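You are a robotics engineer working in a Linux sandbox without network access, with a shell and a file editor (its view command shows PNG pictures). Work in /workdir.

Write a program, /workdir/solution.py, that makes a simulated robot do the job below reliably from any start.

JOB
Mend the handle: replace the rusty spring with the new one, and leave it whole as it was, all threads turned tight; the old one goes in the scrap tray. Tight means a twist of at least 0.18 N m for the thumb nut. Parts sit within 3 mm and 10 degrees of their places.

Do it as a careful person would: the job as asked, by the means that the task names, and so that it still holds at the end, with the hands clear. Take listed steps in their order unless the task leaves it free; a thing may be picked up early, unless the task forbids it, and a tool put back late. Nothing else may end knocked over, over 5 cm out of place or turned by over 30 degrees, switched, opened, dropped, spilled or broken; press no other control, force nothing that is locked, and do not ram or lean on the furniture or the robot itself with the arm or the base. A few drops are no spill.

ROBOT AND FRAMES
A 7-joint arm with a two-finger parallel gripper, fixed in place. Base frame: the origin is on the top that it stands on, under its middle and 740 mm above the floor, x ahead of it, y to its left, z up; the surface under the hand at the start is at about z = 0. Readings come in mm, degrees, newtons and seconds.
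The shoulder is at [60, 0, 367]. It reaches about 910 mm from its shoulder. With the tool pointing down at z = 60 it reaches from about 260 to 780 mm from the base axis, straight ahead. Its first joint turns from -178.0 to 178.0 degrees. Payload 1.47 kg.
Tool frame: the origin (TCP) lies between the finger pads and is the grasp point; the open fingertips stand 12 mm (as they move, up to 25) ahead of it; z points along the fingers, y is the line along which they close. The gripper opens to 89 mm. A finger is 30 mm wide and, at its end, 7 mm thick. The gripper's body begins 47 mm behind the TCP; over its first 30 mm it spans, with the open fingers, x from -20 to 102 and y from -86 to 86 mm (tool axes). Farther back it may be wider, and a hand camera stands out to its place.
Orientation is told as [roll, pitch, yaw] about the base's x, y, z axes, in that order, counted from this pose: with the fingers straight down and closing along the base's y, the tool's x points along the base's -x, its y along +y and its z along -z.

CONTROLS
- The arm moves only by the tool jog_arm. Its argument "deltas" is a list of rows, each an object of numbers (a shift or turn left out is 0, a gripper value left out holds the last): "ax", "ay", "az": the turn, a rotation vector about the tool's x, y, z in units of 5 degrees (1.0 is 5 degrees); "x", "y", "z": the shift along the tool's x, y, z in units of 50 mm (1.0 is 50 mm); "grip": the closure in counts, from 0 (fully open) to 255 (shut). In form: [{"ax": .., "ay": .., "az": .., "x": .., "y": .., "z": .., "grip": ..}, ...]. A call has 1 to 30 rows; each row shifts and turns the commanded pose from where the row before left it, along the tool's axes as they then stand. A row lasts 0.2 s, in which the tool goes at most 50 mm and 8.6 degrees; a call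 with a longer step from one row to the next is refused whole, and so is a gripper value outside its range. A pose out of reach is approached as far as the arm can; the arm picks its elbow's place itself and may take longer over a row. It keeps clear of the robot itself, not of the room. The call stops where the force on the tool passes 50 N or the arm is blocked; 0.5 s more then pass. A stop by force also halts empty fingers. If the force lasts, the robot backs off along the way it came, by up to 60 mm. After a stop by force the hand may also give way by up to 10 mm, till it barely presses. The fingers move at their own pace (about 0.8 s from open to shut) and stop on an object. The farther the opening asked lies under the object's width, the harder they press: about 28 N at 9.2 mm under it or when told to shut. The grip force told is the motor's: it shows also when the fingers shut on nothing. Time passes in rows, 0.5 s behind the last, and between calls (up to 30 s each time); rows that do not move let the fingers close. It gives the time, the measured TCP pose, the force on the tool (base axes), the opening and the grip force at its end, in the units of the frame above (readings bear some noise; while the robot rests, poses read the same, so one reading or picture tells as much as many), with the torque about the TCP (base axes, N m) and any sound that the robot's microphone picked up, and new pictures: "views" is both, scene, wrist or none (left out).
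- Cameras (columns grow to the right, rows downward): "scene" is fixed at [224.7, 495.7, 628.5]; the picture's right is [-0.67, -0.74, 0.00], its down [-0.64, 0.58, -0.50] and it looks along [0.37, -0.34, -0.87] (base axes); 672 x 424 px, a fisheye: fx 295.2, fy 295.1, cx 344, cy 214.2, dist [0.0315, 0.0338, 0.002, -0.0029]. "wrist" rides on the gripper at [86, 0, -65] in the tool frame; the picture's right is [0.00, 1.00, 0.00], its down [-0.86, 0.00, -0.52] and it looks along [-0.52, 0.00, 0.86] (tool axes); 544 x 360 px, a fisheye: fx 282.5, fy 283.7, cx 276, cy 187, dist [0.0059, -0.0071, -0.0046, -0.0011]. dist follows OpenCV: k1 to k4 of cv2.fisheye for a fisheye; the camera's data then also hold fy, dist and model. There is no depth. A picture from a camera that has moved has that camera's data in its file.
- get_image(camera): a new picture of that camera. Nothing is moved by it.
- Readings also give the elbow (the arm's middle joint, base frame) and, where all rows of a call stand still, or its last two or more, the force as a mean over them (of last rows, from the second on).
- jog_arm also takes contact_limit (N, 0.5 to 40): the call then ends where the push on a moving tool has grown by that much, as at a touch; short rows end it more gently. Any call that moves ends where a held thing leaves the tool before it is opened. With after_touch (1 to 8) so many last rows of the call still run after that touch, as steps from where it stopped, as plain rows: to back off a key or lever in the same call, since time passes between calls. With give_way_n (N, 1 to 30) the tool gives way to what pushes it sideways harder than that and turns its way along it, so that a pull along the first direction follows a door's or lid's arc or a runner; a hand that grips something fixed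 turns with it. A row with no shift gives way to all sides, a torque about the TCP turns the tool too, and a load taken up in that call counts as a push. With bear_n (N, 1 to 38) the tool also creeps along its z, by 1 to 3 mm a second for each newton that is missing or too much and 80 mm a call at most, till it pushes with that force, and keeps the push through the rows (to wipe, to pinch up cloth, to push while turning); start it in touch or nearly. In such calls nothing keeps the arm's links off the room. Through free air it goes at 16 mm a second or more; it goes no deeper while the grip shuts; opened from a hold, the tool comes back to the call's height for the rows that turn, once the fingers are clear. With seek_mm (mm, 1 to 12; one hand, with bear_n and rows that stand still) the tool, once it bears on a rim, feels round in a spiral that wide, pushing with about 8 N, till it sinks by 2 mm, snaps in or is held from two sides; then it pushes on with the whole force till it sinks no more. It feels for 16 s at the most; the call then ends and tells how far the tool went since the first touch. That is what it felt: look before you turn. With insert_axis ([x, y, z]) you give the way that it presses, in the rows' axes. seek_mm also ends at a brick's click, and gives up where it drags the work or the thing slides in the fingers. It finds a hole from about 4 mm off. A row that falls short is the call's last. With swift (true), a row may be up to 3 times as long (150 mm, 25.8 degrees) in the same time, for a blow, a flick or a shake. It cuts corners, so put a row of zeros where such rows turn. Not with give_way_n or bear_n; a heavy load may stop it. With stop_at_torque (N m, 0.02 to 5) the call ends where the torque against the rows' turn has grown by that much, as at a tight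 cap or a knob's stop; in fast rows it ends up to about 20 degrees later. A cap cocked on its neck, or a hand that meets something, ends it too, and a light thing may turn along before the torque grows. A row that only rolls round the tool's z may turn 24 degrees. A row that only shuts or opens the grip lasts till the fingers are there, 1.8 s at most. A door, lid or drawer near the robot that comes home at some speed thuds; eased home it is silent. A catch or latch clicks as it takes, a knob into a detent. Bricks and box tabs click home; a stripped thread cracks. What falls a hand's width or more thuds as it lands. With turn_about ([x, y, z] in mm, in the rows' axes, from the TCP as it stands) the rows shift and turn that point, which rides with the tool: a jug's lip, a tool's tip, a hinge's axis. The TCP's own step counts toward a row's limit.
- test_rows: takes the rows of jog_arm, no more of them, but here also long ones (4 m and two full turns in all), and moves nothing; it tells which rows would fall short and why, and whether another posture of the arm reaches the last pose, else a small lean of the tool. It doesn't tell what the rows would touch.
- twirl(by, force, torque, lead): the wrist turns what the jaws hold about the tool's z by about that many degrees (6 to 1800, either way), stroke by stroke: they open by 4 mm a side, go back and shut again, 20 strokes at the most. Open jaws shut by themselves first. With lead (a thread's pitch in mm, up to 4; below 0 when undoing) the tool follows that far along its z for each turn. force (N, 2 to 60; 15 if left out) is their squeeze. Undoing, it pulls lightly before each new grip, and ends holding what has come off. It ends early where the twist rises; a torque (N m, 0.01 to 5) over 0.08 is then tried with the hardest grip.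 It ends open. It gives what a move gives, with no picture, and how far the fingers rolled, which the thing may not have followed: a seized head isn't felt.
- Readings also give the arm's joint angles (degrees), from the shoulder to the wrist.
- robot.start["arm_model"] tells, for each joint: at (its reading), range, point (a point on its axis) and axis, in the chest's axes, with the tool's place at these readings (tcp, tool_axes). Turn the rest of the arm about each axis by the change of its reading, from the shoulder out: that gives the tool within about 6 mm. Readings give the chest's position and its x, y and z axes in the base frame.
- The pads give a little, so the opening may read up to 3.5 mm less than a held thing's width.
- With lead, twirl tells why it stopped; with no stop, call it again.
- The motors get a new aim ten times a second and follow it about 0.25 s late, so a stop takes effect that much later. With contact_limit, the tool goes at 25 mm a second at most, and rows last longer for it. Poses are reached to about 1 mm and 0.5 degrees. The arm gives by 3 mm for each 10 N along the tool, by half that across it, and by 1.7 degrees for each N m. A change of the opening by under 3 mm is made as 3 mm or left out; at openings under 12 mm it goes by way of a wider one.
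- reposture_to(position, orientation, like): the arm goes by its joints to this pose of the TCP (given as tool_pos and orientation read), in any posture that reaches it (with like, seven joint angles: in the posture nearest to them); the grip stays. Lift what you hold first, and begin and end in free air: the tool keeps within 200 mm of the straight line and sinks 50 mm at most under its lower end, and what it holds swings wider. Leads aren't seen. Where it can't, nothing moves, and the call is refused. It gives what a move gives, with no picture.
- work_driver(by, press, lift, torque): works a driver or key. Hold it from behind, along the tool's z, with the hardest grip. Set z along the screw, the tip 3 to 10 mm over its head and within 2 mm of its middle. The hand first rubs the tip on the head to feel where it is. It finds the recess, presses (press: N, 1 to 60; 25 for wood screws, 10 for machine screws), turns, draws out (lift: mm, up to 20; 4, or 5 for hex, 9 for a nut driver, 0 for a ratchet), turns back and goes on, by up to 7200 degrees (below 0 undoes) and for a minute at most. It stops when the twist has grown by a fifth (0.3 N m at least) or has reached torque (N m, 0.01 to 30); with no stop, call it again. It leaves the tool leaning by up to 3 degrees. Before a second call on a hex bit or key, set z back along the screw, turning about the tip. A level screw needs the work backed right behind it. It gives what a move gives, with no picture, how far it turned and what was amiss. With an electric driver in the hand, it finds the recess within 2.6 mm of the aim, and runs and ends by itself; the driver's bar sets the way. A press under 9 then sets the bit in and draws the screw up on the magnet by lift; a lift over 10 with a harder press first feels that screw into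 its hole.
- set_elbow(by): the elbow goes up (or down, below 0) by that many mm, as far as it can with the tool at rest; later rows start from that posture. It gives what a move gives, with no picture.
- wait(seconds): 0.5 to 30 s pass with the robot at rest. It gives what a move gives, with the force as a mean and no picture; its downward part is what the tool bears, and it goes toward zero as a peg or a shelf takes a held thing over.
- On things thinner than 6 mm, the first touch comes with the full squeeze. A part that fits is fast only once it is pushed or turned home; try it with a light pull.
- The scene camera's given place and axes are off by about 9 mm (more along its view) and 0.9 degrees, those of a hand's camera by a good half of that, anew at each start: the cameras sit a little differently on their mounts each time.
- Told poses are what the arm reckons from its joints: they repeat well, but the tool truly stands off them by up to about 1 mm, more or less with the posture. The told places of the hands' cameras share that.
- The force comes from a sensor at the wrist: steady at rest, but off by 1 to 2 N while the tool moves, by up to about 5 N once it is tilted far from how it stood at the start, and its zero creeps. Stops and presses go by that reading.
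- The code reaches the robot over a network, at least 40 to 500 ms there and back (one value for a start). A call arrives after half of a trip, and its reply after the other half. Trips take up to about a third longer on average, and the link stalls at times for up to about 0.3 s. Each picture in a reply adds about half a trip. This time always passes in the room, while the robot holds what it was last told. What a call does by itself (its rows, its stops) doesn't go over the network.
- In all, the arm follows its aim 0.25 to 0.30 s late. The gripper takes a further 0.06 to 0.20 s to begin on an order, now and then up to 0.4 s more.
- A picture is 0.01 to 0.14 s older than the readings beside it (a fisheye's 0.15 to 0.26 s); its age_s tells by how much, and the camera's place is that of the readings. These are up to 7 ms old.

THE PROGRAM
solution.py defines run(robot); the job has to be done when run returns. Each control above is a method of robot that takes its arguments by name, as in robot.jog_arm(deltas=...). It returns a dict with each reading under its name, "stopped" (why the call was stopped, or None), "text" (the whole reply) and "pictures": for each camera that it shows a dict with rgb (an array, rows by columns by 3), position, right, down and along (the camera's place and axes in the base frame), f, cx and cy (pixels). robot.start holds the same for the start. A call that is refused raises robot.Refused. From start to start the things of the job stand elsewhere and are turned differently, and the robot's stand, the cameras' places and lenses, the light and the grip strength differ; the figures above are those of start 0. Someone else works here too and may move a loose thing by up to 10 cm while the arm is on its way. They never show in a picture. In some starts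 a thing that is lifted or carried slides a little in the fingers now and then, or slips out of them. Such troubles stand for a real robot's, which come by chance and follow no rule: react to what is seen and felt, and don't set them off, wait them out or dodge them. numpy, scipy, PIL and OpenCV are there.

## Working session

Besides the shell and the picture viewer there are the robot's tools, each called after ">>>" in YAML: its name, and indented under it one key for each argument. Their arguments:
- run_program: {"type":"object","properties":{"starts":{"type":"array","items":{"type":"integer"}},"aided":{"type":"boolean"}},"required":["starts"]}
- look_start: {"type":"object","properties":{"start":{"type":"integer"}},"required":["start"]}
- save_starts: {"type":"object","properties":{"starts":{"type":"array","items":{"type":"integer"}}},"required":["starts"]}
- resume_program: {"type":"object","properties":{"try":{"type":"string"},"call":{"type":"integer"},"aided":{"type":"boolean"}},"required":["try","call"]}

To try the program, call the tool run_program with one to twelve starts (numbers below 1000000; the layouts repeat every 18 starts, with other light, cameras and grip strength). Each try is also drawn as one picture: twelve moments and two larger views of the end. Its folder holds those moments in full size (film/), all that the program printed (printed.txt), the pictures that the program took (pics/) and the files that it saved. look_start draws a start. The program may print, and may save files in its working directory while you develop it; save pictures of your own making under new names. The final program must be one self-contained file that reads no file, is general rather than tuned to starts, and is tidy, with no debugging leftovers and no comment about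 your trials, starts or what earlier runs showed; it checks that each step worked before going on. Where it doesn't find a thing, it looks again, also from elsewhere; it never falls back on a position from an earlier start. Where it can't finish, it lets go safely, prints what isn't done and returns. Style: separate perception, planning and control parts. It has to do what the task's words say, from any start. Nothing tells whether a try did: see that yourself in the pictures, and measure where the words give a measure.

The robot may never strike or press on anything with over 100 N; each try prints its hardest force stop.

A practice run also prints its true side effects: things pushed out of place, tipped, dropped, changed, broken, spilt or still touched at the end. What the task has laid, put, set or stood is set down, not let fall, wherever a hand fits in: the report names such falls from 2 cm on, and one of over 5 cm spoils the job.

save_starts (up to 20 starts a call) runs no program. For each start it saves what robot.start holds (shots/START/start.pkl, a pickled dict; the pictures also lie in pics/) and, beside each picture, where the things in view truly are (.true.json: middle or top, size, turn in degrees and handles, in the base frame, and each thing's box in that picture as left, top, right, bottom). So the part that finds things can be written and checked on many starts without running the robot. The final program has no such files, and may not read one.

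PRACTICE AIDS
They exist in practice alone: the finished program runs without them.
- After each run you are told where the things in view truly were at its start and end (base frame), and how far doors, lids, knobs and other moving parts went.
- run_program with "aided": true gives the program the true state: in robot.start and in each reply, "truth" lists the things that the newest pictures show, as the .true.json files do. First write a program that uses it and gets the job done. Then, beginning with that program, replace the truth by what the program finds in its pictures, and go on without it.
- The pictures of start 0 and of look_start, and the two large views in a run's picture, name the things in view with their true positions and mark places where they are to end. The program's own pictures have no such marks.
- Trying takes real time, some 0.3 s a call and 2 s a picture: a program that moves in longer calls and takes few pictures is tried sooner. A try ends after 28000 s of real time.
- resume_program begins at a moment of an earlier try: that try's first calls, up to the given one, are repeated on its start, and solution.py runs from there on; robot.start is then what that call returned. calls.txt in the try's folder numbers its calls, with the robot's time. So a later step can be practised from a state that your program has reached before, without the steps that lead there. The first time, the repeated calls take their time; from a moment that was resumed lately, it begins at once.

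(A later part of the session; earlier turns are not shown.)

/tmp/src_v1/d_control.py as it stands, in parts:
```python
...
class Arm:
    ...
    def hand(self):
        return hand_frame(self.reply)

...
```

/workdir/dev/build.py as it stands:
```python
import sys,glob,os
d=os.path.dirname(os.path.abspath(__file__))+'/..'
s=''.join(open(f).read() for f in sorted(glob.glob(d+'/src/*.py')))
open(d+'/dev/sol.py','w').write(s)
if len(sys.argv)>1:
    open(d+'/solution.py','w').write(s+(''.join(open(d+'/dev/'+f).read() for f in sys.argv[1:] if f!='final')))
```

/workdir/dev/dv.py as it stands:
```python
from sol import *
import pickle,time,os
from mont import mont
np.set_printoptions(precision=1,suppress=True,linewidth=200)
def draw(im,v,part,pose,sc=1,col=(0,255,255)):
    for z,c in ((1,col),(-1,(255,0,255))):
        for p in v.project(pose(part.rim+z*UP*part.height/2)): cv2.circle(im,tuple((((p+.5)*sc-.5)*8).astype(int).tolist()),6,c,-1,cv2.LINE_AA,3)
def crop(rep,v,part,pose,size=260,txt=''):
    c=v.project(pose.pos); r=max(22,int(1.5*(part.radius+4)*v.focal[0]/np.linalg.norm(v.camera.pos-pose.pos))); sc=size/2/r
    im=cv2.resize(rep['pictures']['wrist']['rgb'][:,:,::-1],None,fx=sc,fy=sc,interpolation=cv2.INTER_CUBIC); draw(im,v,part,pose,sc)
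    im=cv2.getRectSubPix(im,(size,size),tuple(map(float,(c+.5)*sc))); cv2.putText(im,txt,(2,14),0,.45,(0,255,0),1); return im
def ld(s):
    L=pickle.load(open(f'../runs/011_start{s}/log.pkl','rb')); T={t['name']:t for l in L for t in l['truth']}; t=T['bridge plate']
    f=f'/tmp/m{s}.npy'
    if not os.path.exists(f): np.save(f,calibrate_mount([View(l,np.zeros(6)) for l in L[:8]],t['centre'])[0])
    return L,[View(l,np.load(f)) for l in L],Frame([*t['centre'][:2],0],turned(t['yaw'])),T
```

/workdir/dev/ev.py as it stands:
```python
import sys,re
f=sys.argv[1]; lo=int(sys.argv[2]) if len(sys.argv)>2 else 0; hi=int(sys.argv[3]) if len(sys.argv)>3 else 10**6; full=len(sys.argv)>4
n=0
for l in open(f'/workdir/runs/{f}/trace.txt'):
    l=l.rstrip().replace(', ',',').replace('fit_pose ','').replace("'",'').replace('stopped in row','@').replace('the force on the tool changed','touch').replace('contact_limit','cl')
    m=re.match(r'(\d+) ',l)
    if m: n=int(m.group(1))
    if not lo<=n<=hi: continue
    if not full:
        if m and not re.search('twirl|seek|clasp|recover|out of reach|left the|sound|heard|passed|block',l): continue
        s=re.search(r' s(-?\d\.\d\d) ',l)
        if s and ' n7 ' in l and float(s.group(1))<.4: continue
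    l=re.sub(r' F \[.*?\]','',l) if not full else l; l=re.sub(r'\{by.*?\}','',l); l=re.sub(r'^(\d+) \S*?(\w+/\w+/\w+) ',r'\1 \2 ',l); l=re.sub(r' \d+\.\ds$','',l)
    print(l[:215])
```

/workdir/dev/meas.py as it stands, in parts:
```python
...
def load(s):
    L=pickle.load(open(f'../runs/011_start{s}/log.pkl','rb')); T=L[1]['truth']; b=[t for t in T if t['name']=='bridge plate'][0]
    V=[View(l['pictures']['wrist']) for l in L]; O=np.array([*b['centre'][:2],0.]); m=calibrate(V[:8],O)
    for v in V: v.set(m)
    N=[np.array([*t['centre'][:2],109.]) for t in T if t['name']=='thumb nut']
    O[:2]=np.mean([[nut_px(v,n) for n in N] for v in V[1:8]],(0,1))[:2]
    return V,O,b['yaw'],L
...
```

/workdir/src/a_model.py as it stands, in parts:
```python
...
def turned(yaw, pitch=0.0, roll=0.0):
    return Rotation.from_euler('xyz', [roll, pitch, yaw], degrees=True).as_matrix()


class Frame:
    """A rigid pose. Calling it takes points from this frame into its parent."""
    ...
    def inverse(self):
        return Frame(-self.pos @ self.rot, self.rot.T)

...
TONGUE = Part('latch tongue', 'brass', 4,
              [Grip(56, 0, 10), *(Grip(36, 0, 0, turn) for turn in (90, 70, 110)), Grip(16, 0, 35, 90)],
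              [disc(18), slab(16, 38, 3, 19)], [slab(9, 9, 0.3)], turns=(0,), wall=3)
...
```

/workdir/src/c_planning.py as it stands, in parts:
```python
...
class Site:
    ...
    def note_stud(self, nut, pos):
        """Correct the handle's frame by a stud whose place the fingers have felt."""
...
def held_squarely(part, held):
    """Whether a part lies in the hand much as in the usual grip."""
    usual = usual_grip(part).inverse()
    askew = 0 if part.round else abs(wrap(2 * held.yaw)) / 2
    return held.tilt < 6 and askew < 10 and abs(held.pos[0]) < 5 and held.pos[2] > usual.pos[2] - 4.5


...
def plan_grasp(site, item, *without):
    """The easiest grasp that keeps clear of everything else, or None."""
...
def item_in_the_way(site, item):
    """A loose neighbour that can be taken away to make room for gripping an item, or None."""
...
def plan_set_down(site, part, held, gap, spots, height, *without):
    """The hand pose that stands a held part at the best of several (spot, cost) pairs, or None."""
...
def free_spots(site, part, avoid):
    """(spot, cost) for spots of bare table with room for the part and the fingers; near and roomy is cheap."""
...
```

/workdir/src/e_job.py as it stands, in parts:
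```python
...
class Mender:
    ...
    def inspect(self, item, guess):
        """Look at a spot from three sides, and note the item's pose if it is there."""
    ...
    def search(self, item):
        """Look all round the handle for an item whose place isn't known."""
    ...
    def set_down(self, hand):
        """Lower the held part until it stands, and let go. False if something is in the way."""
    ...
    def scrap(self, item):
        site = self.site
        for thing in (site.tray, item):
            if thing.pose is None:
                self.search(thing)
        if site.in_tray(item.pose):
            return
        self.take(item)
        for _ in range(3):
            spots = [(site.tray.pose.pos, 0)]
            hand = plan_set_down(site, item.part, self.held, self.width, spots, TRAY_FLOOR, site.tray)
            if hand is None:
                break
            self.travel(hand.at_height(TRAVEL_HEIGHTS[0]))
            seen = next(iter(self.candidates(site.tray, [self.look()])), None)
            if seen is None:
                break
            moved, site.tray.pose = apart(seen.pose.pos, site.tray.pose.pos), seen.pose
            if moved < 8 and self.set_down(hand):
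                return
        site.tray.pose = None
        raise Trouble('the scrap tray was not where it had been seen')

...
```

```bash
cd /workdir; python3 - <<'E'
def sub(f,a,b,n=1):
    s=open(f).read(); assert s.count(a)==n,(f,a,s.count(a)); open(f,'w').write(s.replace(a,b))
E='src/e_job.py'
sub(E,"            if moved < 8 and self.set_down(hand):\n                return\n","            if moved < 8 and self.set_down(hand):\n                self.inspect(item, item.pose)\n                return\n")
E
python3 dev/build.py rec.py; python3 -m pyflakes solution.py 2>&1 | head; cat dev/t6.py
```

```text
python3.13: No module named pyflakes
from dv import *
import sol
class R: start=None
ims=[]
for s in (0,3,5,6,13,15,17):
    L,V,H,T=ld(s); t0=time.time(); R.start=L[0]; M=Mender(R); V7=V[1:8]
    h=measure_handle(V7,spot_handle(V[2])); site=M.site=Site(h,map_table(V7,h)); print(s,H.local(h.pos),round(wrap(h.yaw-H.yaw),2),round(time.time()-t0,1))
    for it in (site.tray,site.new_spring):
        t0=time.time(); C=M.candidates(it,V7); print('  ',it.part.name,[(np.round(c.pose.pos-T[it.part.name]['centre']).tolist(),round(c.score,2)) for c in C],round(time.time()-t0,1)); it.pose=C[0].pose
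    t0=time.time(); f=fit_any_pose(NEW_SPRING,[V[2],V[5],V[9]],it.pose,site.blockers()); print('   any',f.pose.pos-T['new spring']['centre'],round(f.pose.tilt),round(f.score,2),round(time.time()-t0,1))
    it.pose=f.pose if 11<f.pose.tilt<169 else f.pose.levelled()
    im=cv2.cvtColor(np.clip(site.table.room*3,0,255).astype(np.uint8),cv2.COLOR_GRAY2BGR); im=cv2.resize(im,None,fx=2,fy=2,interpolation=cv2.INTER_NEAREST)
    px=lambda p: tuple(((h.local(p)[:2]+400)/2).astype(int).tolist())
    for x,y in zip(site.table.axis,site.table.leaflet_foot): cv2.circle(im,(int((x+400)/2),int((y+400)/2)),1,(0,0,255),-1)
    t0=time.time()
    for q in (*site.nuts,site.bridge,site.tongue):
        q.pose=None; held=usual_grip(q.part).inverse(); g=plan_set_down(site,q.part,held,free_spots(site,q.part,[]),0); q.pose=g@held; print('   park',h.local(q.pose.pos),round(wrap(g.yaw-site.work_yaw())),round(strain(g),1),round(apart(g.pos,SHOULDER)),end='')
    print(round(time.time()-t0,1)); site.old_spring.pose=None
    for q in (it,*site.nuts,site.bridge,site.tongue):
        t0=time.time(); g=plan_grasp(site,q); rel=g and g.hand.inverse()@q.pose; print('   grasp',q.part.name,g and (round(wrap(g.hand.yaw-h.yaw)),g.hand.angles[1:],rel.pos,round(rel.tilt),g.gap,round(strain(g.hand),1)),way_out(site,q),round(time.time()-t0,1)) if q is it or not g else None
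    for b in site.boxes(): cv2.polylines(im,[np.array([px(b.frame(b.half*c)) for c in ((1,1,0),(1,-1,0),(-1,-1,0),(-1,1,0))])],True,(0,255,0),1)
    ims.append(im[::-1].copy())
mont(ims,'../pics/a.png',4,1)
```

```bash
cd /workdir/dev; sed -i 's/plan_set_down(site,q.part,held,free_spots/plan_set_down(site,q.part,held,q.part.width,free_spots/; s/for s in (0,3,5,6,13,15,17)/for s in (0,5)/' t6.py; cat >> t6.py <<'E'
site.tongue.pose=Frame([291.5,248,2],turned(-134.4)); site.nuts[0].pose=Frame([327,198,7.5]); site.bridge.pose=Frame([384,309,2],turned(-135))
g=plan_grasp(site,site.tongue); print(g.hand.pos,g.hand.angles,g.width,g.gap, held_squarely(TONGUE,g.hand.inverse()@site.tongue.pose), item_in_the_way(site,site.tongue).part.name)
held=g.hand.inverse()@site.tongue.pose; site.tongue.pose=None
h=plan_set_down(site,TONGUE,held,g.width,free_spots(site,TONGUE,[]),0); site.tongue.pose=h@held; print(h.pos,h.angles,site.tongue.pose.angles); g=plan_grasp(site,site.tongue); print(g.width,held_squarely(TONGUE,g.hand.inverse()@site.tongue.pose))
site.note_stud(site.nuts[0],site.nuts[0].seat.pos+[1,1,20]); print(site.handle.pos,site.handle.yaw); site.note_stud(site.nuts[1],site.nuts[1].seat.pos+[1,0,20]); print(site.handle.pos,site.handle.yaw,site.bridge.seat.pos)
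E
python3 t6.py
```

```text
0 [ 1.8 -0.4  0. ] 0.05 1.9
   scrap tray [([-2.0, -2.0, 0.0], 0.69)] 0.8
   new spring [([-2.0, -1.0, -1.0], 0.7), ([-2.0, -3.0, 2.0], 0.6)] 2.9
   any [-1.1 -1.2 -1.4] 2 0.65 1.3
   park [ -80.  -120.     7.5] 0 0.4 395   park [-160.  -160.     7.5] 0 0.0 463   park [ -60. -240.    2.] 0 0.7 356   park [-260. -200.    2.] 0 0.0 5580.2
   grasp new spring (1, array([0., 0.]), array([  0. ,   0. , -20.2]), 0, 40, 0.0) [-0. -0.  0.] 0.3
5 [1.  0.6 0. ] -0.02 2.0
   scrap tray [([0.0, 0.0, 0.0], 0.82)] 0.9
   new spring [([-0.0, 0.0, -1.0], 0.74), ([-41.0, -198.0, -3.0], 0.39), ([56.0, -63.0, 58.0], 0.35), ([45.0, -35.0, -0.0], 0.3)] 2.9
   any [-0.6  0.3 -0.4] 6 0.75 1.4
   park [-200.  -160.     7.5] 0 0.7 348   park [-160.    60.     7.5] 0 0.4 396   park [-260. -260.    2.] 0 0.3 413   park [-120. -180.    2.] 0 1.9 2680.1
   grasp new spring (-1, array([-12.,   0.]), array([  0. ,   0. , -23.7]), 12, 40, np.float64(0.2)) [-0. -0.  0.] 0.1
[291.5 248.   24.6] [-44.4   0.    0. ] 36 52 False thumb nut
[242.2 280.   24.6] [-45.   0.   0.] [-135.    0.    0.]
56 True
[299.7 -30.1   0. ] -135.0160757798662
[300.2 -30.1   0. ] -135.5731255712411 [300.2 -30.1  92. ]
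```

>>> run_program:
  starts: [19,22,25,26,27,28,29,30]
  aided: true

```text
start 19: the program ran to its end; ended at 1405 s after 417 calls; force stops 0; side effects: none; picture: runs/014_start19/film.png
truly, at the start (base frame, mm): spring seat middle [340.0, -183.0, 65.0], turned 180.0 degrees; new spring middle [168.0, -247.0, 8.0], turned -31.0 degrees; latch tongue middle [340.0, -193.0, 87.0], turned 180.0 degrees; bridge plate middle [340.0, -183.0, 92.0], turned -180.0 degrees; thumb nut middle [376.0, -183.0, 102.0], turned -180.0 degrees; thumb nut middle [304.0, -183.0, 102.0], turned -180.0 degrees; rusty spring middle [340.0, -183.0, 77.0], turned 180.0 degrees; handle scrap top [545.0, -148.0, 4.0], turned -177.0 degrees; scrap tray middle [545.0, -148.0, 12.0], turned -177.0 degrees; handle leaflet middle [218.0, -428.0, 133.0], turned -170.0 degrees
truly, at the end (base frame, mm): spring seat middle [341.0, -183.0, 65.0], turned -179.0 degrees; new spring middle [340.0, -182.0, 77.0], turned 23.0 degrees; latch tongue middle [339.0, -193.0, 87.0], turned 179.0 degrees; bridge plate middle [339.0, -183.0, 92.0], turned -179.0 degrees; thumb nut middle [376.0, -183.0, 101.0], turned -19.0 degrees; thumb nut middle [304.0, -183.0, 102.0], turned 177.0 degrees; rusty spring middle [545.0, -148.0, 12.0], turned 180.0 degrees; handle scrap top [545.0, -148.0, 4.0], turned -177.0 degrees; handle leaflet middle [218.0, -428.0, 133.0], turned -170.0 degrees; scrap tray middle [545.0, -148.0, 12.0], turned -177.0 degrees
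new spring: the new spring does not stand in the middle of its seat
latch tongue: the fingers met something beside the latch tongue
The handle is mended.

start 22: the program ran to its end; ended at 1432 s after 623 calls; force stops 0; side effects: none; picture: runs/014_start22/film.png
truly, at the start (base frame, mm): spring seat middle [441.0, 40.0, 65.0], turned -135.0 degrees; new spring middle [336.0, -114.0, 8.0], turned -100.0 degrees; latch tongue middle [448.0, 33.0, 87.0], turned -135.0 degrees; bridge plate middle [441.0, 40.0, 92.0], turned -135.0 degrees; thumb nut middle [466.0, 66.0, 102.0], turned -135.0 degrees; thumb nut middle [415.0, 15.0, 102.0], turned -135.0 degrees; rusty spring middle [441.0, 40.0, 77.0], turned -135.0 degrees; handle scrap top [561.0, 210.0, 4.0], turned -132.0 degrees; handle leaflet middle [568.0, -211.0, 133.0], turned -137.0 degrees
truly, at the end (base frame, mm): spring seat middle [441.0, 40.0, 65.0], turned -134.0 degrees; new spring middle [440.0, 40.0, 77.0], turned -35.0 degrees; latch tongue middle [351.0, 190.0, 2.0], turned -135.0 degrees; bridge plate middle [374.0, 310.0, 2.0], turned -136.0 degrees; thumb nut middle [313.0, 85.0, 8.0], turned 22.0 degrees; thumb nut middle [426.0, 197.0, 8.0], turned -137.0 degrees; rusty spring middle [563.0, 211.0, 12.0], turned -135.0 degrees; handle scrap top [561.0, 210.0, 4.0], turned -132.0 degrees; scrap tray middle [561.0, 210.0, 12.0], turned -132.0 degrees; handle leaflet middle [568.0, -211.0, 133.0], turned -137.0 degrees
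thumb nut: the part slipped out of the fingers
new spring: the new spring does not stand in the middle of its seat
new spring: the new spring does not stand in the middle of its seat
new spring: the new spring does not stand in the middle of its seat
new spring: the new spring does not stand in the middle of its seat
new spring: the new spring does not stand in the middle of its seat
Stopped because the new spring does not stand in the middle of its seat. Not done: fit the new spring; refit the latch tongue; refit the bridge plate; screw the thumb nut tight; screw the thumb nut tight.

start 25: the program ran to its end; ended at 1140 s after 274 calls; force stops 0; side effects: none; picture: runs/014_start25/film.png
truly, at the start (base frame, mm): new spring middle [317.0, -187.0, 8.0], turned -151.0 degrees; latch tongue middle [377.0, -38.0, 87.0], turned -135.0 degrees; bridge plate middle [370.0, -30.0, 92.0], turned -135.0 degrees; thumb nut middle [395.0, -5.0, 102.0], turned -135.0 degrees; thumb nut middle [344.0, -56.0, 102.0], turned -135.0 degrees; handle scrap top [490.0, 139.0, 4.0], turned -132.0 degrees; handle leaflet middle [577.0, -100.0, 133.0], turned -136.0 degrees; scrap tray middle [490.0, 139.0, 12.0], turned -132.0 degrees
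truly, at the end (base frame, mm): latch tongue middle [377.0, -38.0, 87.0], turned -136.0 degrees; bridge plate middle [369.0, -30.0, 92.0], turned -135.0 degrees; thumb nut middle [395.0, -5.0, 101.0], turned -131.0 degrees; thumb nut middle [344.0, -56.0, 102.0], turned -139.0 degrees; rusty spring middle [491.0, 139.0, 12.0], turned -130.0 degrees; handle scrap top [490.0, 139.0, 4.0], turned -132.0 degrees; handle leaflet middle [577.0, -100.0, 133.0], turned -136.0 degrees; scrap tray middle [490.0, 139.0, 12.0], turned -132.0 degrees
The handle is mended.

start 26: the program ran to its end; ended at 1046 s after 305 calls; force stops 2, the hardest at 95 N; side effects: none; picture: runs/014_start26/film.png
truly, at the start (base frame, mm): spring seat middle [283.0, 290.0, 65.0], turned -90.0 degrees; new spring middle [354.0, 213.0, 8.0], turned 23.0 degrees; latch tongue middle [293.0, 290.0, 87.0], turned -90.0 degrees; bridge plate middle [283.0, 290.0, 92.0], turned -90.0 degrees; thumb nut middle [283.0, 326.0, 102.0], turned -90.0 degrees; thumb nut middle [283.0, 254.0, 102.0], turned -90.0 degrees; handle scrap top [248.0, 495.0, 4.0], turned -87.0 degrees; scrap tray middle [248.0, 495.0, 12.0], turned -87.0 degrees
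truly, at the end (base frame, mm): spring seat middle [283.0, 291.0, 65.0], turned -89.0 degrees; new spring middle [283.0, 290.0, 77.0], turned 114.0 degrees; latch tongue middle [21.0, 284.0, 2.0], turned -96.0 degrees; bridge plate middle [62.0, 449.0, 2.0], turned -90.0 degrees; thumb nut middle [402.0, 331.0, 8.0], turned -90.0 degrees; thumb nut middle [163.0, 389.0, 8.0], turned -91.0 degrees; rusty spring middle [248.0, 496.0, 12.0], turned -90.0 degrees; handle scrap top [248.0, 495.0, 4.0], turned -87.0 degrees; scrap tray middle [248.0, 495.0, 12.0], turned -87.0 degrees
latch tongue: the fingers missed the latch tongue
latch tongue: the fingers missed the latch tongue
latch tongue: the fingers missed the latch tongue
latch tongue: the fingers missed the latch tongue
latch tongue: the fingers missed the latch tongue
Stopped because the fingers missed the latch tongue. Not done: refit the latch tongue; refit the bridge plate; screw the thumb nut tight; screw the thumb nut tight.

start 27: the program ran to its end; ended at 1310 s after 294 calls; force stops 2, the hardest at 55 N; side effects: none; picture: runs/014_start27/film.png
truly, at the start (base frame, mm): spring seat middle [190.0, -283.0, 65.0], turned 180.0 degrees; new spring middle [28.0, -338.0, 8.0], turned -88.0 degrees; latch tongue middle [190.0, -293.0, 87.0], turned 180.0 degrees; bridge plate middle [190.0, -283.0, 92.0], turned -180.0 degrees; thumb nut middle [226.0, -283.0, 102.0], turned -180.0 degrees; thumb nut middle [154.0, -283.0, 102.0], turned -180.0 degrees; rusty spring middle [190.0, -283.0, 77.0], turned 180.0 degrees; handle scrap top [395.0, -248.0, 4.0], turned -177.0 degrees; scrap tray middle [395.0, -248.0, 12.0], turned -177.0 degrees
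truly, at the end (base frame, mm): 
thumb nut: the thumb nut did not run down its thread
thumb nut: there is no room to grip the thumb nut
thumb nut: the fingers missed the thumb nut
thumb nut: the arm did not reach its pose
thumb nut: the arm did not reach its pose
Stopped because the arm did not reach its pose. Not done: screw the thumb nut tight; screw the thumb nut tight.
The hand could not be cleared: the arm did not reach its pose.

start 28: the program ran to its end; ended at 1035 s after 371 calls; force stops 0; side effects: none; picture: runs/014_start28/film.png
truly, at the start (base frame, mm): spring seat middle [490.0, -231.0, 65.0], turned -45.0 degrees; new spring middle [641.0, -326.0, 8.0], turned 127.0 degrees; latch tongue middle [497.0, -224.0, 87.0], turned -45.0 degrees; bridge plate middle [490.0, -231.0, 92.0], turned -45.0 degrees; thumb nut middle [465.0, -206.0, 102.0], turned -45.0 degrees; thumb nut middle [515.0, -257.0, 102.0], turned -45.0 degrees; handle scrap top [320.0, -111.0, 4.0], turned -42.0 degrees; scrap tray middle [320.0, -111.0, 12.0], turned -42.0 degrees
truly, at the end (base frame, mm): spring seat middle [490.0, -232.0, 65.0], turned -45.0 degrees; new spring middle [489.0, -230.0, 77.0], turned 112.0 degrees; latch tongue middle [483.0, -450.0, 2.0], turned 45.0 degrees; bridge plate middle [334.0, -388.0, 2.0], turned -45.0 degrees; thumb nut middle [363.0, -274.0, 8.0], turned 134.0 degrees; thumb nut middle [448.0, -359.0, 8.0], turned 134.0 degrees; rusty spring middle [320.0, -111.0, 12.0], turned -45.0 degrees; handle scrap top [320.0, -111.0, 4.0], turned -42.0 degrees; green lock lever middle [758.0, -574.0, 23.0], turned -45.0 degrees; handle leaflet middle [697.0, -166.0, 133.0], turned -46.0 degrees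; blue lock lever middle [800.0, -532.0, 23.0], turned -45.0 degrees; red lock lever middle [843.0, -489.0, 23.0], turned -45.0 degrees; scrap tray middle [320.0, -111.0, 12.0], turned -42.0 degrees
latch tongue: the latch tongue could not be taken squarely
latch tongue: the latch tongue could not be taken squarely
latch tongue: the latch tongue could not be taken squarely
latch tongue: the latch tongue could not be taken squarely
latch tongue: the latch tongue could not be taken squarely
Stopped because the latch tongue could not be taken squarely. Not done: refit the latch tongue; refit the bridge plate; screw the thumb nut tight; screw the thumb nut tight.

start 29: the program ran to its end; ended at 1255 s after 372 calls; force stops 1, the hardest at 56 N; side effects: none; picture: runs/014_start29/film.png
truly, at the start (base frame, mm): spring seat middle [340.0, -183.0, 65.0], turned 180.0 degrees; new spring middle [403.0, -255.0, 8.0], turned 46.0 degrees; latch tongue middle [340.0, -193.0, 87.0], turned 180.0 degrees; bridge plate middle [340.0, -183.0, 92.0], turned -180.0 degrees; thumb nut middle [376.0, -183.0, 102.0], turned -180.0 degrees; thumb nut middle [304.0, -183.0, 102.0], turned -180.0 degrees; rusty spring middle [340.0, -183.0, 77.0], turned 180.0 degrees; handle scrap top [545.0, -148.0, 4.0], turned -177.0 degrees; scrap tray middle [545.0, -148.0, 12.0], turned -177.0 degrees
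truly, at the end (base frame, mm): spring seat middle [341.0, -183.0, 65.0], turned 157.0 degrees; new spring middle [339.0, -183.0, 77.0], turned 132.0 degrees; latch tongue middle [340.0, -193.0, 87.0], turned -180.0 degrees; bridge plate middle [340.0, -183.0, 93.0], turned 180.0 degrees; thumb nut middle [518.0, -21.0, 8.0], turned -180.0 degrees; thumb nut middle [335.0, -212.0, 94.0], turned -42.0 degrees; rusty spring middle [547.0, -148.0, 12.0], turned -180.0 degrees; handle scrap top [545.0, -148.0, 4.0], turned -177.0 degrees; handle leaflet middle [216.0, -426.0, 133.0], turned 172.0 degrees; scrap tray middle [545.0, -148.0, 12.0], turned -177.0 degrees
thumb nut: the thumb nut did not run down its thread
thumb nut: there is no room to grip the thumb nut
thumb nut: there is no room to grip the thumb nut
thumb nut: there is no room to grip the thumb nut
thumb nut: there is no room to grip the thumb nut
Stopped because there is no room to grip the thumb nut. Not done: screw the thumb nut tight; screw the thumb nut tight.

start 30: the program ran to its end; ended at 1283 s after 406 calls; force stops 0; side effects: none; picture: runs/014_start30/film.png
truly, at the start (base frame, mm): spring seat middle [240.0, -283.0, 65.0], turned 180.0 degrees; new spring middle [319.0, -219.0, 8.0], turned -108.0 degrees; latch tongue middle [240.0, -293.0, 87.0], turned 180.0 degrees; bridge plate middle [240.0, -283.0, 92.0], turned -180.0 degrees; thumb nut middle [276.0, -283.0, 102.0], turned -180.0 degrees; thumb nut middle [204.0, -283.0, 102.0], turned -180.0 degrees; handle scrap top [445.0, -248.0, 4.0], turned -177.0 degrees; handle leaflet middle [327.0, -548.0, 133.0], turned -174.0 degrees
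truly, at the end (base frame, mm): spring seat middle [240.0, -283.0, 65.0], turned 177.0 degrees; new spring middle [240.0, -283.0, 77.0], turned 23.0 degrees; latch tongue middle [496.0, -69.0, 2.0], turned 178.0 degrees; bridge plate middle [357.0, -102.0, 2.0], turned -179.0 degrees; thumb nut middle [201.0, -403.0, 8.0], turned 180.0 degrees; thumb nut middle [300.0, -383.0, 8.0], turned 144.0 degrees; rusty spring middle [446.0, -246.0, 12.0], turned 180.0 degrees; handle scrap top [445.0, -248.0, 4.0], turned -177.0 degrees; scrap tray middle [445.0, -248.0, 12.0], turned -177.0 degrees; handle leaflet middle [327.0, -548.0, 133.0], turned -174.0 degrees
new spring: the new spring did not go into its place
new spring: the new spring does not stand in the middle of its seat
new spring: there is no room to grip the new spring
new spring: the new spring does not stand in the middle of its seat
new spring: there is no room to grip the new spring
Stopped because there is no room to grip the new spring. Not done: fit the new spring; refit the latch tongue; refit the bridge plate; screw the thumb nut tight; screw the thumb nut tight.
```

```bash
cd /workdir; grep -n "passed\|50 N\|force" runs/014_start26/trace.txt | grep -v "touch by\|changed" | cut -c1-330; echo; python3 dev/ev.py 014_start26 150 215 | cut -c1-200
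```

```text
36:22 take_off/take/unscrew/twirl t117 [283.3, 254.1, 123.8] [-0.4, 0.3, 20.3] F [0.2, 0.2, 0.2] g 40.7 j [30, 2, 19, 156, -2, 23, -150] {'by': -1800, 'lead': -1.0, 'force': 25} fingers rolled: -830.0
38:24 take_off/take/unscrew/twirl t194 [283.1, 253.8, 127.0] [0.2, -0.6, 20.3] F [0.3, -0.2, 0.1] g 40.7 j [24, 1, 25, 157, -1, 22, -151] {'by': -1800, 'lead': -1.0, 'force': 25} fingers rolled: -900.0
40:26 take_off/take/unscrew/twirl t241 [282.7, 253.2, 133.0] [0.1, -0.6, 20.3] F [0.3, 0.2, -0.3] g 26.6 j [23, -1, 26, 157, 0, 23, -152] {'by': -1800, 'lead': -1.0, 'force': 25} fingers rolled: -540.0 | stopped: it has come off its thread and is still held
59:43 take_off/take/unscrew/twirl t336 [282.7, 326.0, 124.7] [0.0, -0.1, 69.5] F [0.2, 0.3, 0.3] g 40.7 j [-7, 20, 58, 143, -35, 31, -168] {'by': -1800, 'lead': -1.0, 'force': 25} fingers rolled: -880.0
61:45 take_off/take/unscrew/twirl t412 [282.8, 325.9, 127.8] [0.1, -0.7, 79.8] F [0.3, 0.1, 0.3] g 40.7 j [-12, 22, 64, 143, -39, 32, -176] {'by': -1800, 'lead': -1.0, 'force': 25} fingers rolled: -910.0
63:47 take_off/take/unscrew/twirl t458 [282.3, 326.1, 135.1] [-0.4, 0.0, 70.0] F [0.3, 0.1, -0.2] g 26.6 j [-14, 22, 67, 142, -39, 34, -166] {'by': -1800, 'lead': -1.0, 'force': 25} fingers rolled: -530.0 | stopped: it has come off its thread and is still held
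207:173 fit_plate/fetch/pick_up/clasp/grip t737 [91.8, 304.9, 28.1] [0.3, 0.0, -89.6] F [0.1, 0.4, 1.7] g 0.0 j [65, 24, 7, 154, -56, 4, 37]  stopped in row 1: the force on the tool passed its limit at 95 N (the readings are from after the stop); the commanded pose is now the measured one
250:206 fit_plate/fetch/pick_up/clasp/grip t811 [77.4, 309.7, 29.1] [-0.1, 0.0, -90.6] F [0.1, -0.7, 0.1] g 0.0 j [66, 24, 9, 154, -55, 4, 40]  stopped in row 1: the force on the tool passed its limit at 50 N (the readings are from after the stop); the commanded pose is now the measured one

154 fit_spring/clasp/grip t703 [282.6,289.3,97.0] [0.1,-0.1,-89.5] g 22.3 j [21,13,28,150,-18,20,-24]
   # new spring n3 ([282.0,288.8,80.4],[-89.7,0.0,0.0]) d[-0.5,-0.9,3.4] s0.62
   # plan_grasp (([92.5,309.1,21.8],[-89.7,0.0,0.0]),72)
   # latch tongue n1 ([82.2,305.4,2.0],[-90.0,0.0,0.0]) d[-0.3,-3.6,0.0] s0.98
173 pick_up/clasp/grip t737 [91.8,304.9,28.1] [0.3,0.0,-89.6] g 0.0 j [65,24,7,154,-56,4,37]  @ 1: the force on the tool passed its limit at 95 N (the readings are from after the stop); the commanded 
174 recover/grip t739 [92.5,302.8,28.7] [0.2,-0.1,-89.7] g 33.8 j [65,24,7,154,-56,4,37]
175 recover/move t745 [92.3,303.3,151.8] [0.3,0.0,-89.7] g 33.8 j [43,-14,45,162,19,30,-20] {cl: 20}
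   # scrap tray n7 ([248.8,494.3,12.0],[-87.2,0.0,0.0]) d[0.1,19.0,0.0] s0.58
   # scrap tray n7 ([248.7,495.0,12.0],[-87.2,0.0,0.0]) d[0.2,-19.2,0.0] s0.59
   # latch tongue n7 ([70.2,309.5,6.6],[-92.2,0.0,0.0]) d[4.1,-0.2,4.6] s0.70
   # latch tongue n3 ([67.0,309.3,8.7],[-91.3,3.4,-0.5]) d[-3.2,-0.2,2.1] s0.87
   # plan_grasp (([77.0,309.0,28.4],[-91.3,0.0,0.0]),72)
   # latch tongue n1 ([67.4,309.7,8.7],[-90.6,0.0,0.0]) d[0.5,0.5,0.0] s0.82
206 pick_up/clasp/grip t811 [77.4,309.7,29.1] [-0.1,0.0,-90.6] g 0.0 j [66,24,9,154,-55,4,40]  @ 1: the force on the tool passed its limit at 50 N (the readings are from after the stop); the commanded
207 recover/grip t813 [77.4,310.8,28.9] [-0.1,0.1,-90.5] g 33.8 j [66,24,9,154,-55,4,39]
208 recover/move t819 [76.7,310.6,149.7] [0.0,0.1,-90.6] g 33.8 j [42,-12,48,161,19,29,-16] {cl: 20}
```

View /workdir/runs/014_start26/film.png

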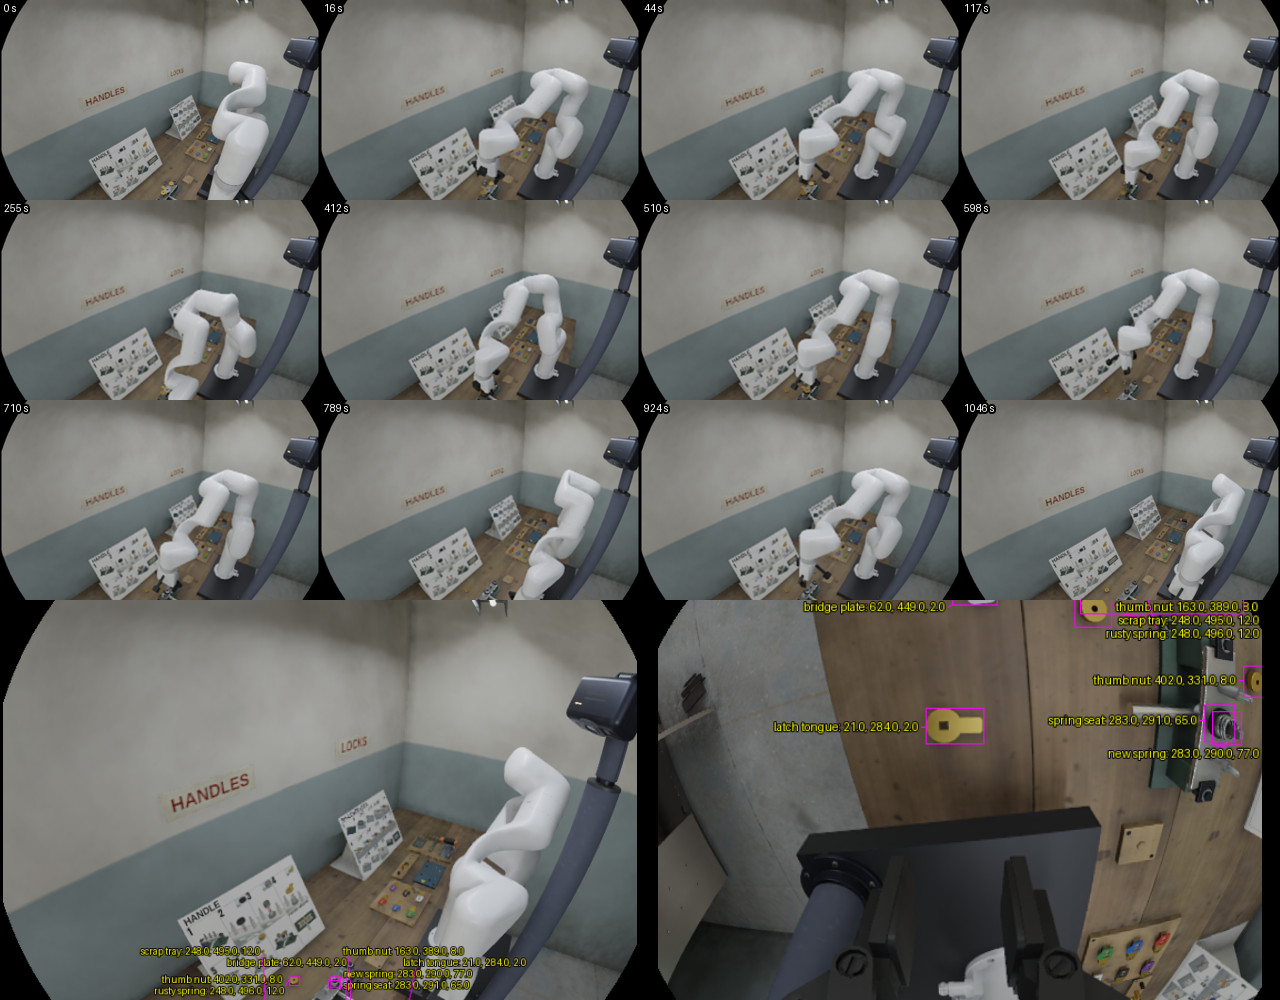

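```bash
cd /workdir; cat > dev/tr.py <<'E'
import sys,pickle,numpy as np
f=sys.argv[1]; names=sys.argv[2].split(','); lo=int(sys.argv[3]) if len(sys.argv)>3 else 0; hi=int(sys.argv[4]) if len(sys.argv)>4 else 10**6
L=pickle.load(open(f'/workdir/runs/{f}/log.pkl','rb')); last={}
for i,(n,k,r) in enumerate(L):
    if not lo<=i<=hi or not r.get('pictures'): continue
    o=[]
    for t in r.get('truth') or []:
        if any(x in t['name'] for x in names) and 'centre' in t: o.append((t['name'][:6],[round(x,1) for x in t['centre']],[round(x) for x in t['size']],round(t['yaw'])))
    if o!=last: print(i,str(o).replace("'",''))
    last=o
E
python3 dev/ev.py 014_start26 166 174 full | cut -c1-210;python3 dev/ev.py 014_start26 200 206 full | cut -c1-210; python3 dev/ev.py 014_start26 225 305 full | grep -A3 -B3 clasp | cut -c1-190| head -30;  python3 dev/tr.py 014_start26 tongue 160
```

```text
166 pick_up/travel/move t726 [91.7,308.5,66.7] [0.0,0.1,-89.7] F [0.0,0.1,0.4] g 70.6 j [51,14,25,159,-36,10,20]
167 fetch/pick_up/look t727 [92.2,308.3,66.8] [0.0,0.1,-89.7] F [0.1,0.2,0.2] g 70.6 j [51,14,25,159,-36,10,20] {views: wrist}
   # latch tongue n1 ([82.2,305.4,2.0],[-90.0,0.0,0.0]) d[-0.3,-3.6,0.0] s0.98
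168 pick_up/settle/move t728 [92.6,305.7,57.0] [0.0,0.1,-89.7] F [-0.1,0.0,0.1] g 70.6 j [55,16,20,158,-41,8,24]
169 pick_up/settle/move t729 [92.5,305.3,56.9] [0.0,0.1,-90.2] F [0.3,-0.1,0.3] g 70.6 j [55,16,19,158,-41,8,24]
170 pick_up/feel_down/move t732 [92.8,304.7,25.7] [0.0,0.1,-90.3] F [0.4,0.0,0.3] g 70.6 j [66,24,6,154,-56,3,38] {cl: 6}
171 pick_up/feel_down/move t734 [92.6,305.2,18.7] [0.0,-0.1,-90.1] F [0.3,-0.3,1.4] g 70.6 j [68,26,4,153,-58,2,40] {cl: 3} @ 6: touch by as much as was asked; the commanded pose now lies on the rows line,as fa
172 fetch/pick_up/move t735 [91.5,306.2,23.3] [0.1,-0.1,-90.2] F [-0.1,0.1,0.2] g 70.6 j [66,25,6,153,-57,3,38]
173 pick_up/clasp/grip t737 [91.8,304.9,28.1] [0.3,0.0,-89.6] F [0.1,0.4,1.7] g 0.0 j [65,24,7,154,-56,4,37]  @ 1: the force on the tool passed its limit at 95 N (the readings are from after the stop); the comm
174 recover/grip t739 [92.5,302.8,28.7] [0.2,-0.1,-89.7] F [0.1,0.2,0.6] g 33.8 j [65,24,7,154,-56,4,37]
200 pick_up/settle/move t801 [77.0,310.1,63.9] [-0.1,0.0,-90.6] F [0.0,-0.4,0.3] g 72.0 j [54,15,24,158,-38,10,25]
201 pick_up/settle/move t802 [76.9,309.9,63.9] [-0.1,0.0,-90.6] F [-0.1,-0.4,0.3] g 72.0 j [54,15,24,158,-38,10,25]
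202 pick_up/settle/move t803 [77.6,309.3,63.9] [-0.1,0.0,-90.6] F [0.0,-0.2,0.1] g 72.0 j [53,15,24,158,-38,10,25]
203 pick_up/feel_down/move t806 [78.4,309.9,32.8] [-0.1,0.0,-90.6] F [0.0,-0.2,0.1] g 72.0 j [64,23,11,154,-53,5,38] {cl: 6}
204 pick_up/feel_down/move t808 [77.2,309.2,21.2] [0.3,0.3,-90.6] F [-0.1,-0.5,0.2] g 72.0 j [70,26,4,153,-59,2,44] {cl: 3}
205 fetch/pick_up/move t810 [77.6,309.8,26.0] [-0.1,0.0,-90.5] F [-0.1,0.0,-0.1] g 72.0 j [66,25,8,153,-56,4,40]
206 pick_up/clasp/grip t811 [77.4,309.7,29.1] [-0.1,0.0,-90.6] F [0.1,-0.7,0.1] g 0.0 j [66,24,9,154,-55,4,40]  @ 1: the force on the tool passed its limit at 50 N (the readings are from after the stop); the co
236 pick_up/feel_down/move t880 [78.1,309.7,32.4] [-0.2,-0.1,-90.7] F [0.4,0.1,0.5] g 72.0 j [63,23,12,154,-54,6,39] {cl: 6}
237 pick_up/feel_down/move t882 [78.0,309.8,21.9] [0.2,0.1,-90.7] F [0.2,0.0,0.4] g 72.0 j [68,26,6,152,-59,3,44] {cl: 3}
238 fetch/pick_up/move t884 [78.3,309.9,26.3] [0.2,0.1,-90.7] F [0.2,-0.1,0.0] g 72.0 j [67,25,8,153,-58,4,42]
239 pick_up/clasp/grip t886 [78.5,310.5,28.2] [0.0,0.0,-90.8] F [0.8,-1.3,7.8] g 0.0 j [65,24,10,153,-56,5,41]
240 recover/grip t889 [78.3,310.2,28.6] [-0.1,0.0,-90.8] F [0.2,-0.3,1.5] g 33.8 j [65,24,10,153,-56,5,40]
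241 recover/move t895 [77.5,310.4,151.3] [0.1,0.0,-90.8] F [0.1,0.1,0.0] g 33.8 j [42,-13,49,160,20,30,-17] {cl: 20}
242 fit_plate/search/grip t897 [77.5,310.4,151.1] [0.1,0.0,-90.8] F [0.2,0.1,0.1] g 88.9 j [42,-13,49,160,20,29,-16]
--
268 pick_up/feel_down/move t954 [80.0,312.2,31.8] [-0.1,-0.1,-91.0] F [-0.1,0.2,0.2] g 72.0 j [63,24,12,154,-53,6,38] {cl: 6}
269 pick_up/feel_down/move t957 [79.2,311.3,21.6] [0.3,0.1,-91.0] F [-0.2,-0.1,0.3] g 72.0 j [69,26,6,152,-57,3,42] {cl: 3}
270 fetch/pick_up/move t958 [80.0,311.9,26.0] [0.0,-0.2,-91.6] F [0.0,-0.4,0.8] g 72.0 j [66,25,9,153,-55,4,40]
271 pick_up/clasp/grip t961 [79.8,311.9,25.8] [-0.1,-0.2,-91.5] F [0.1,-0.3,0.2] g 0.0 j [66,25,9,153,-55,4,40]
272 recover/grip t963 [79.8,311.9,25.7] [-0.1,-0.2,-91.5] F [0.1,-0.2,0.2] g 33.8 j [66,25,9,153,-55,4,40]
273 recover/move t969 [79.4,311.5,151.3] [0.1,0.0,-91.5] F [-0.3,0.0,0.2] g 33.8 j [39,-13,51,160,21,30,-17] {cl: 20}
274 fit_plate/search/grip t971 [79.4,311.5,151.0] [0.0,-0.1,-91.5] F [-0.2,0.0,0.2] g 88.9 j [39,-13,51,160,20,30,-17]
--
299 pick_up/feel_down/move t1029 [31.1,279.9,32.8] [0.1,0.2,-96.9] F [-0.5,0.5,0.8] g 72.0 j [78,21,4,158,-64,2,63] {cl: 6}
300 pick_up/feel_down/move t1031 [31.7,281.6,21.5] [0.2,0.2,-96.9] F [0.1,0.1,0.6] g 72.0 j [84,25,-2,155,-70,-1,69] {cl: 3}
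301 fetch/pick_up/move t1033 [31.0,280.8,25.8] [-0.1,-0.2,-96.9] F [-0.1,0.0,0.2] g 72.0 j [80,24,2,156,-66,1,64]
302 pick_up/clasp/grip t1035 [31.3,280.7,28.3] [0.0,0.0,-97.0] F [1.2,-2.0,13.4] g 0.0 j [79,23,2,157,-66,1,64]
303 recover/grip t1038 [31.3,279.9,28.5] [-0.1,0.0,-96.9] F [0.1,-0.5,2.6] g 33.8 j [79,23,2,157,-66,1,64]
304 recover/move t1044 [30.8,281.4,150.6] [-0.3,-0.1,-96.8] F [-0.3,0.3,0.4] g 33.8 j [53,-20,50,165,30,32,-9] {cl: 20}
305 withdraw/move t1045 [31.3,281.3,240.3] [-0.4,0.0,-96.9] F [0.0,-0.2,0.5] g 33.8 j [57,-39,39,159,29,56,-10]
160 [(latch , [93.0, 310.0, 2.0], [36, 56, 4], -90)]
178 [(latch , [77.0, 310.0, 2.0], [36, 56, 4], -91)]
211 [(latch , [78.0, 310.0, 2.0], [36, 56, 4], -91)]
244 [(latch , [80.0, 312.0, 2.0], [36, 56, 4], -92)]
276 [(latch , [33.0, 281.0, 2.0], [36, 56, 4], -97)]
```

```bash
cd /workdir; for s in 19 22 25 26 27 28 29 30; do echo "== $s"; grep "calibrate_mount\|measure_handle" runs/014_start$s/trace.txt | cut -c1-120; grep -A1 "tune_mount" runs/014_start$s/trace.txt | grep fit_pose | cut -c14-130; python3 - <<E
import re
L=open('runs/014_start$s/trace.txt').read().split('\n')
for i,l in enumerate(L):
    if re.match(r'\d+ \S*fit_plate\S*clasp',l):
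        g=lambda l:(float(re.search(r'\[\S+ \S+ (\S+)\]',l).group(1)),float(re.search(r'F \[\S+ \S+ (\S+)\]',l).group(1)),float(re.search(r' g (\S+)',l).group(1)))
        print('   ',l.split()[0],g(L[i-2]),g(L[i-1]),g(l))
E
done | awk '{if($1=="==")n=0; if(n++<10)print}'
```

```text
== 19
   # calibrate_mount [-2.71, -2.81, 8.97, 0.21, 0.43, -0.37] 385 7.1s
   # measure_handle ([340.3, -183.8, 0.0], [-179.8, 0.0, 0.0]) 3.4s
 thumb nut n1 ([304.7, -184.5, 111.8], [-60.2, 0.0, 0.0]) d[0.6, -2.0, 0.0] s1.00 0.1s
 thumb nut n1 ([375.5, -181.1, 113.6], [-59.5, 0.0, 0.0]) d[-1.0, 1.5, 0.0] s1.00 0.1s
    293 (22.9, 0.0, 51.6) (24.9, -0.4, 51.6) (24.9, -0.1, 35.6)
    309 (18.3, -0.2, 72.4) (22.2, -0.6, 72.4) (22.3, -0.4, 56.0)
    337 (24.1, 0.2, 41.6) (25.2, -0.6, 41.6) (25.4, -0.5, 26.0)
== 22
   # calibrate_mount [-1.7, 3.93, -4.21, -0.03, 0.2, -0.32] 577 2.0s
   # measure_handle ([442.0, 39.6, 0.0], [-135.0, 0.0, 0.0]) 2.1s
 thumb nut n1 ([415.3, 14.5, 113.4], [25.5, 0.0, 0.0]) d[0.6, -1.1, 0.0] s0.96 0.1s
 thumb nut n1 ([466.4, 66.7, 112.3], [25.8, 0.0, 0.0]) d[0.1, 1.0, 0.0] s0.99 0.1s
== 25
   # calibrate_mount [3.04, 5.57, 7.23, -0.08, -0.18, 0.14] 417 1.9s
   # measure_handle ([369.2, -31.5, 0.0], [-135.0, 0.0, 0.0]) 2.3s
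 thumb nut n1 ([344.2, -56.8, 113.3], [16.0, 0.0, 0.0]) d[0.2, -0.4, 0.0] s0.95 0.1s
 thumb nut n1 ([394.9, -5.3, 113.2], [24.8, 0.0, 0.0]) d[-0.4, 0.4, 0.0] s0.98 0.1s
    169 (19.7, 6.5, 67.6) (21.8, -0.2, 72.4) (22.5, 1.3, 56.0)
    196 (24.3, 0.6, 42.8) (25.5, -0.4, 42.8) (25.6, -0.1, 26.0)
== 26
   # calibrate_mount [3.75, -1.02, 0.68, 0.22, -0.32, 0.19] 576 7.3s
   # measure_handle ([282.7, 288.9, 0.0], [-90.0, 0.0, 0.0]) 3.9s
 thumb nut n1 ([281.2, 252.7, 112.9], [20.3, 0.0, 0.0]) d[-1.5, -0.5, 0.0] s1.00 0.1s
 thumb nut n1 ([281.0, 325.0, 115.0], [70.0, 0.0, 0.0]) d[-1.3, -1.2, 0.0] s1.00 0.1s
    173 (18.7, 1.4, 70.6) (23.3, 0.2, 70.6) (28.1, 1.7, 0.0)
    206 (21.2, 0.2, 72.0) (26.0, -0.1, 72.0) (29.1, 0.1, 0.0)
    239 (21.9, 0.4, 72.0) (26.3, 0.0, 72.0) (28.2, 7.8, 0.0)
    271 (21.6, 0.3, 72.0) (26.0, 0.8, 72.0) (25.8, 0.2, 0.0)
    302 (21.5, 0.6, 72.0) (25.8, 0.2, 72.0) (28.3, 13.4, 0.0)
== 27
   # calibrate_mount [-1.09, -1.61, 1.91, -0.63, 0.01, -0.51] 341 3.4s
   # measure_handle ([189.0, -282.7, 0.0], [179.9, 0.0, 0.0]) 4.8s
 thumb nut n1 ([152.9, -282.8, 111.5], [-48.3, 0.1, 0.0]) d[0.0, -0.6, 0.0] s0.99 0.1s
 thumb nut n1 ([225.6, -282.3, 111.6], [-90.9, -0.0, -0.1]) d[-0.7, 0.4, 0.0] s1.02 0.1s
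    158 (18.7, 0.9, 70.3) (22.8, 0.2, 70.3) (22.9, 0.4, 55.9)
    185 (24.0, 1.2, 42.9) (24.7, 0.6, 42.9) (25.2, 0.8, 25.9)
== 28
   # calibrate_mount [-0.5, -0.85, 5.74, 0.3, -0.63, -0.33] 432 6.0s
   # measure_handle ([490.9, -231.6, 0.0], [-45.0, 0.0, 0.0]) 4.2s
 thumb nut n1 ([515.1, -256.3, 113.3], [-15.2, 0.0, 0.0]) d[-0.8, 0.5, 0.0] s1.00 0.1s
 thumb nut n1 ([465.4, -206.0, 113.3], [-14.9, 0.1, -0.0]) d[0.6, -0.1, 0.0] s1.00 0.1s
    152 (18.8, 1.6, 70.6) (23.1, 0.6, 70.6) (22.9, 0.7, 56.2)
    167 (18.3, 1.8, 72.5) (22.1, 0.6, 72.5) (22.2, 0.7, 56.2)
    181 (18.1, 1.2, 72.9) (23.0, 0.4, 72.9) (22.7, 0.7, 56.2)
    197 (18.0, 1.4, 72.9) (22.5, 0.5, 72.9) (22.4, 0.5, 56.2)
    213 (18.2, 1.4, 72.9) (22.4, 0.5, 72.5) (22.5, 0.8, 56.2)
== 29
   # calibrate_mount [-4.93, 4.34, -3.78, -0.17, -0.02, 0.1] 506 6.8s
   # measure_handle ([340.6, -182.4, 0.0], [-180.0, 0.0, 0.0]) 3.4s
 thumb nut n1 ([304.4, -181.4, 112.3], [-60.3, 0.0, 0.0]) d[0.8, 1.5, 0.0] s0.93 0.0s
 thumb nut n1 ([376.7, -184.3, 111.5], [-60.5, 0.0, 0.0]) d[0.6, -1.9, 0.0] s0.95 0.1s
    201 (19.6, 3.4, 66.9) (21.6, 0.6, 72.8) (22.1, 0.3, 56.0)
    228 (24.1, 1.7, 42.8) (25.1, 0.3, 42.8) (25.3, 1.3, 26.0)
== 30
   # calibrate_mount [-3.6, -1.88, 8.38, -0.07, 0.4, -0.42] 424 2.1s
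   # measure_handle ([241.1, -281.9, 0.0], [-179.9, 0.0, 0.0]) 2.4s
 thumb nut n1 ([205.0, -280.9, 113.2], [-86.6, 0.0, 0.0]) d[1.1, 2.2, 0.0] s0.99 0.1s
 thumb nut n1 ([276.5, -282.5, 113.7], [-80.8, 0.0, 0.0]) d[-0.6, -0.5, 0.0] s1.01 0.1s
```

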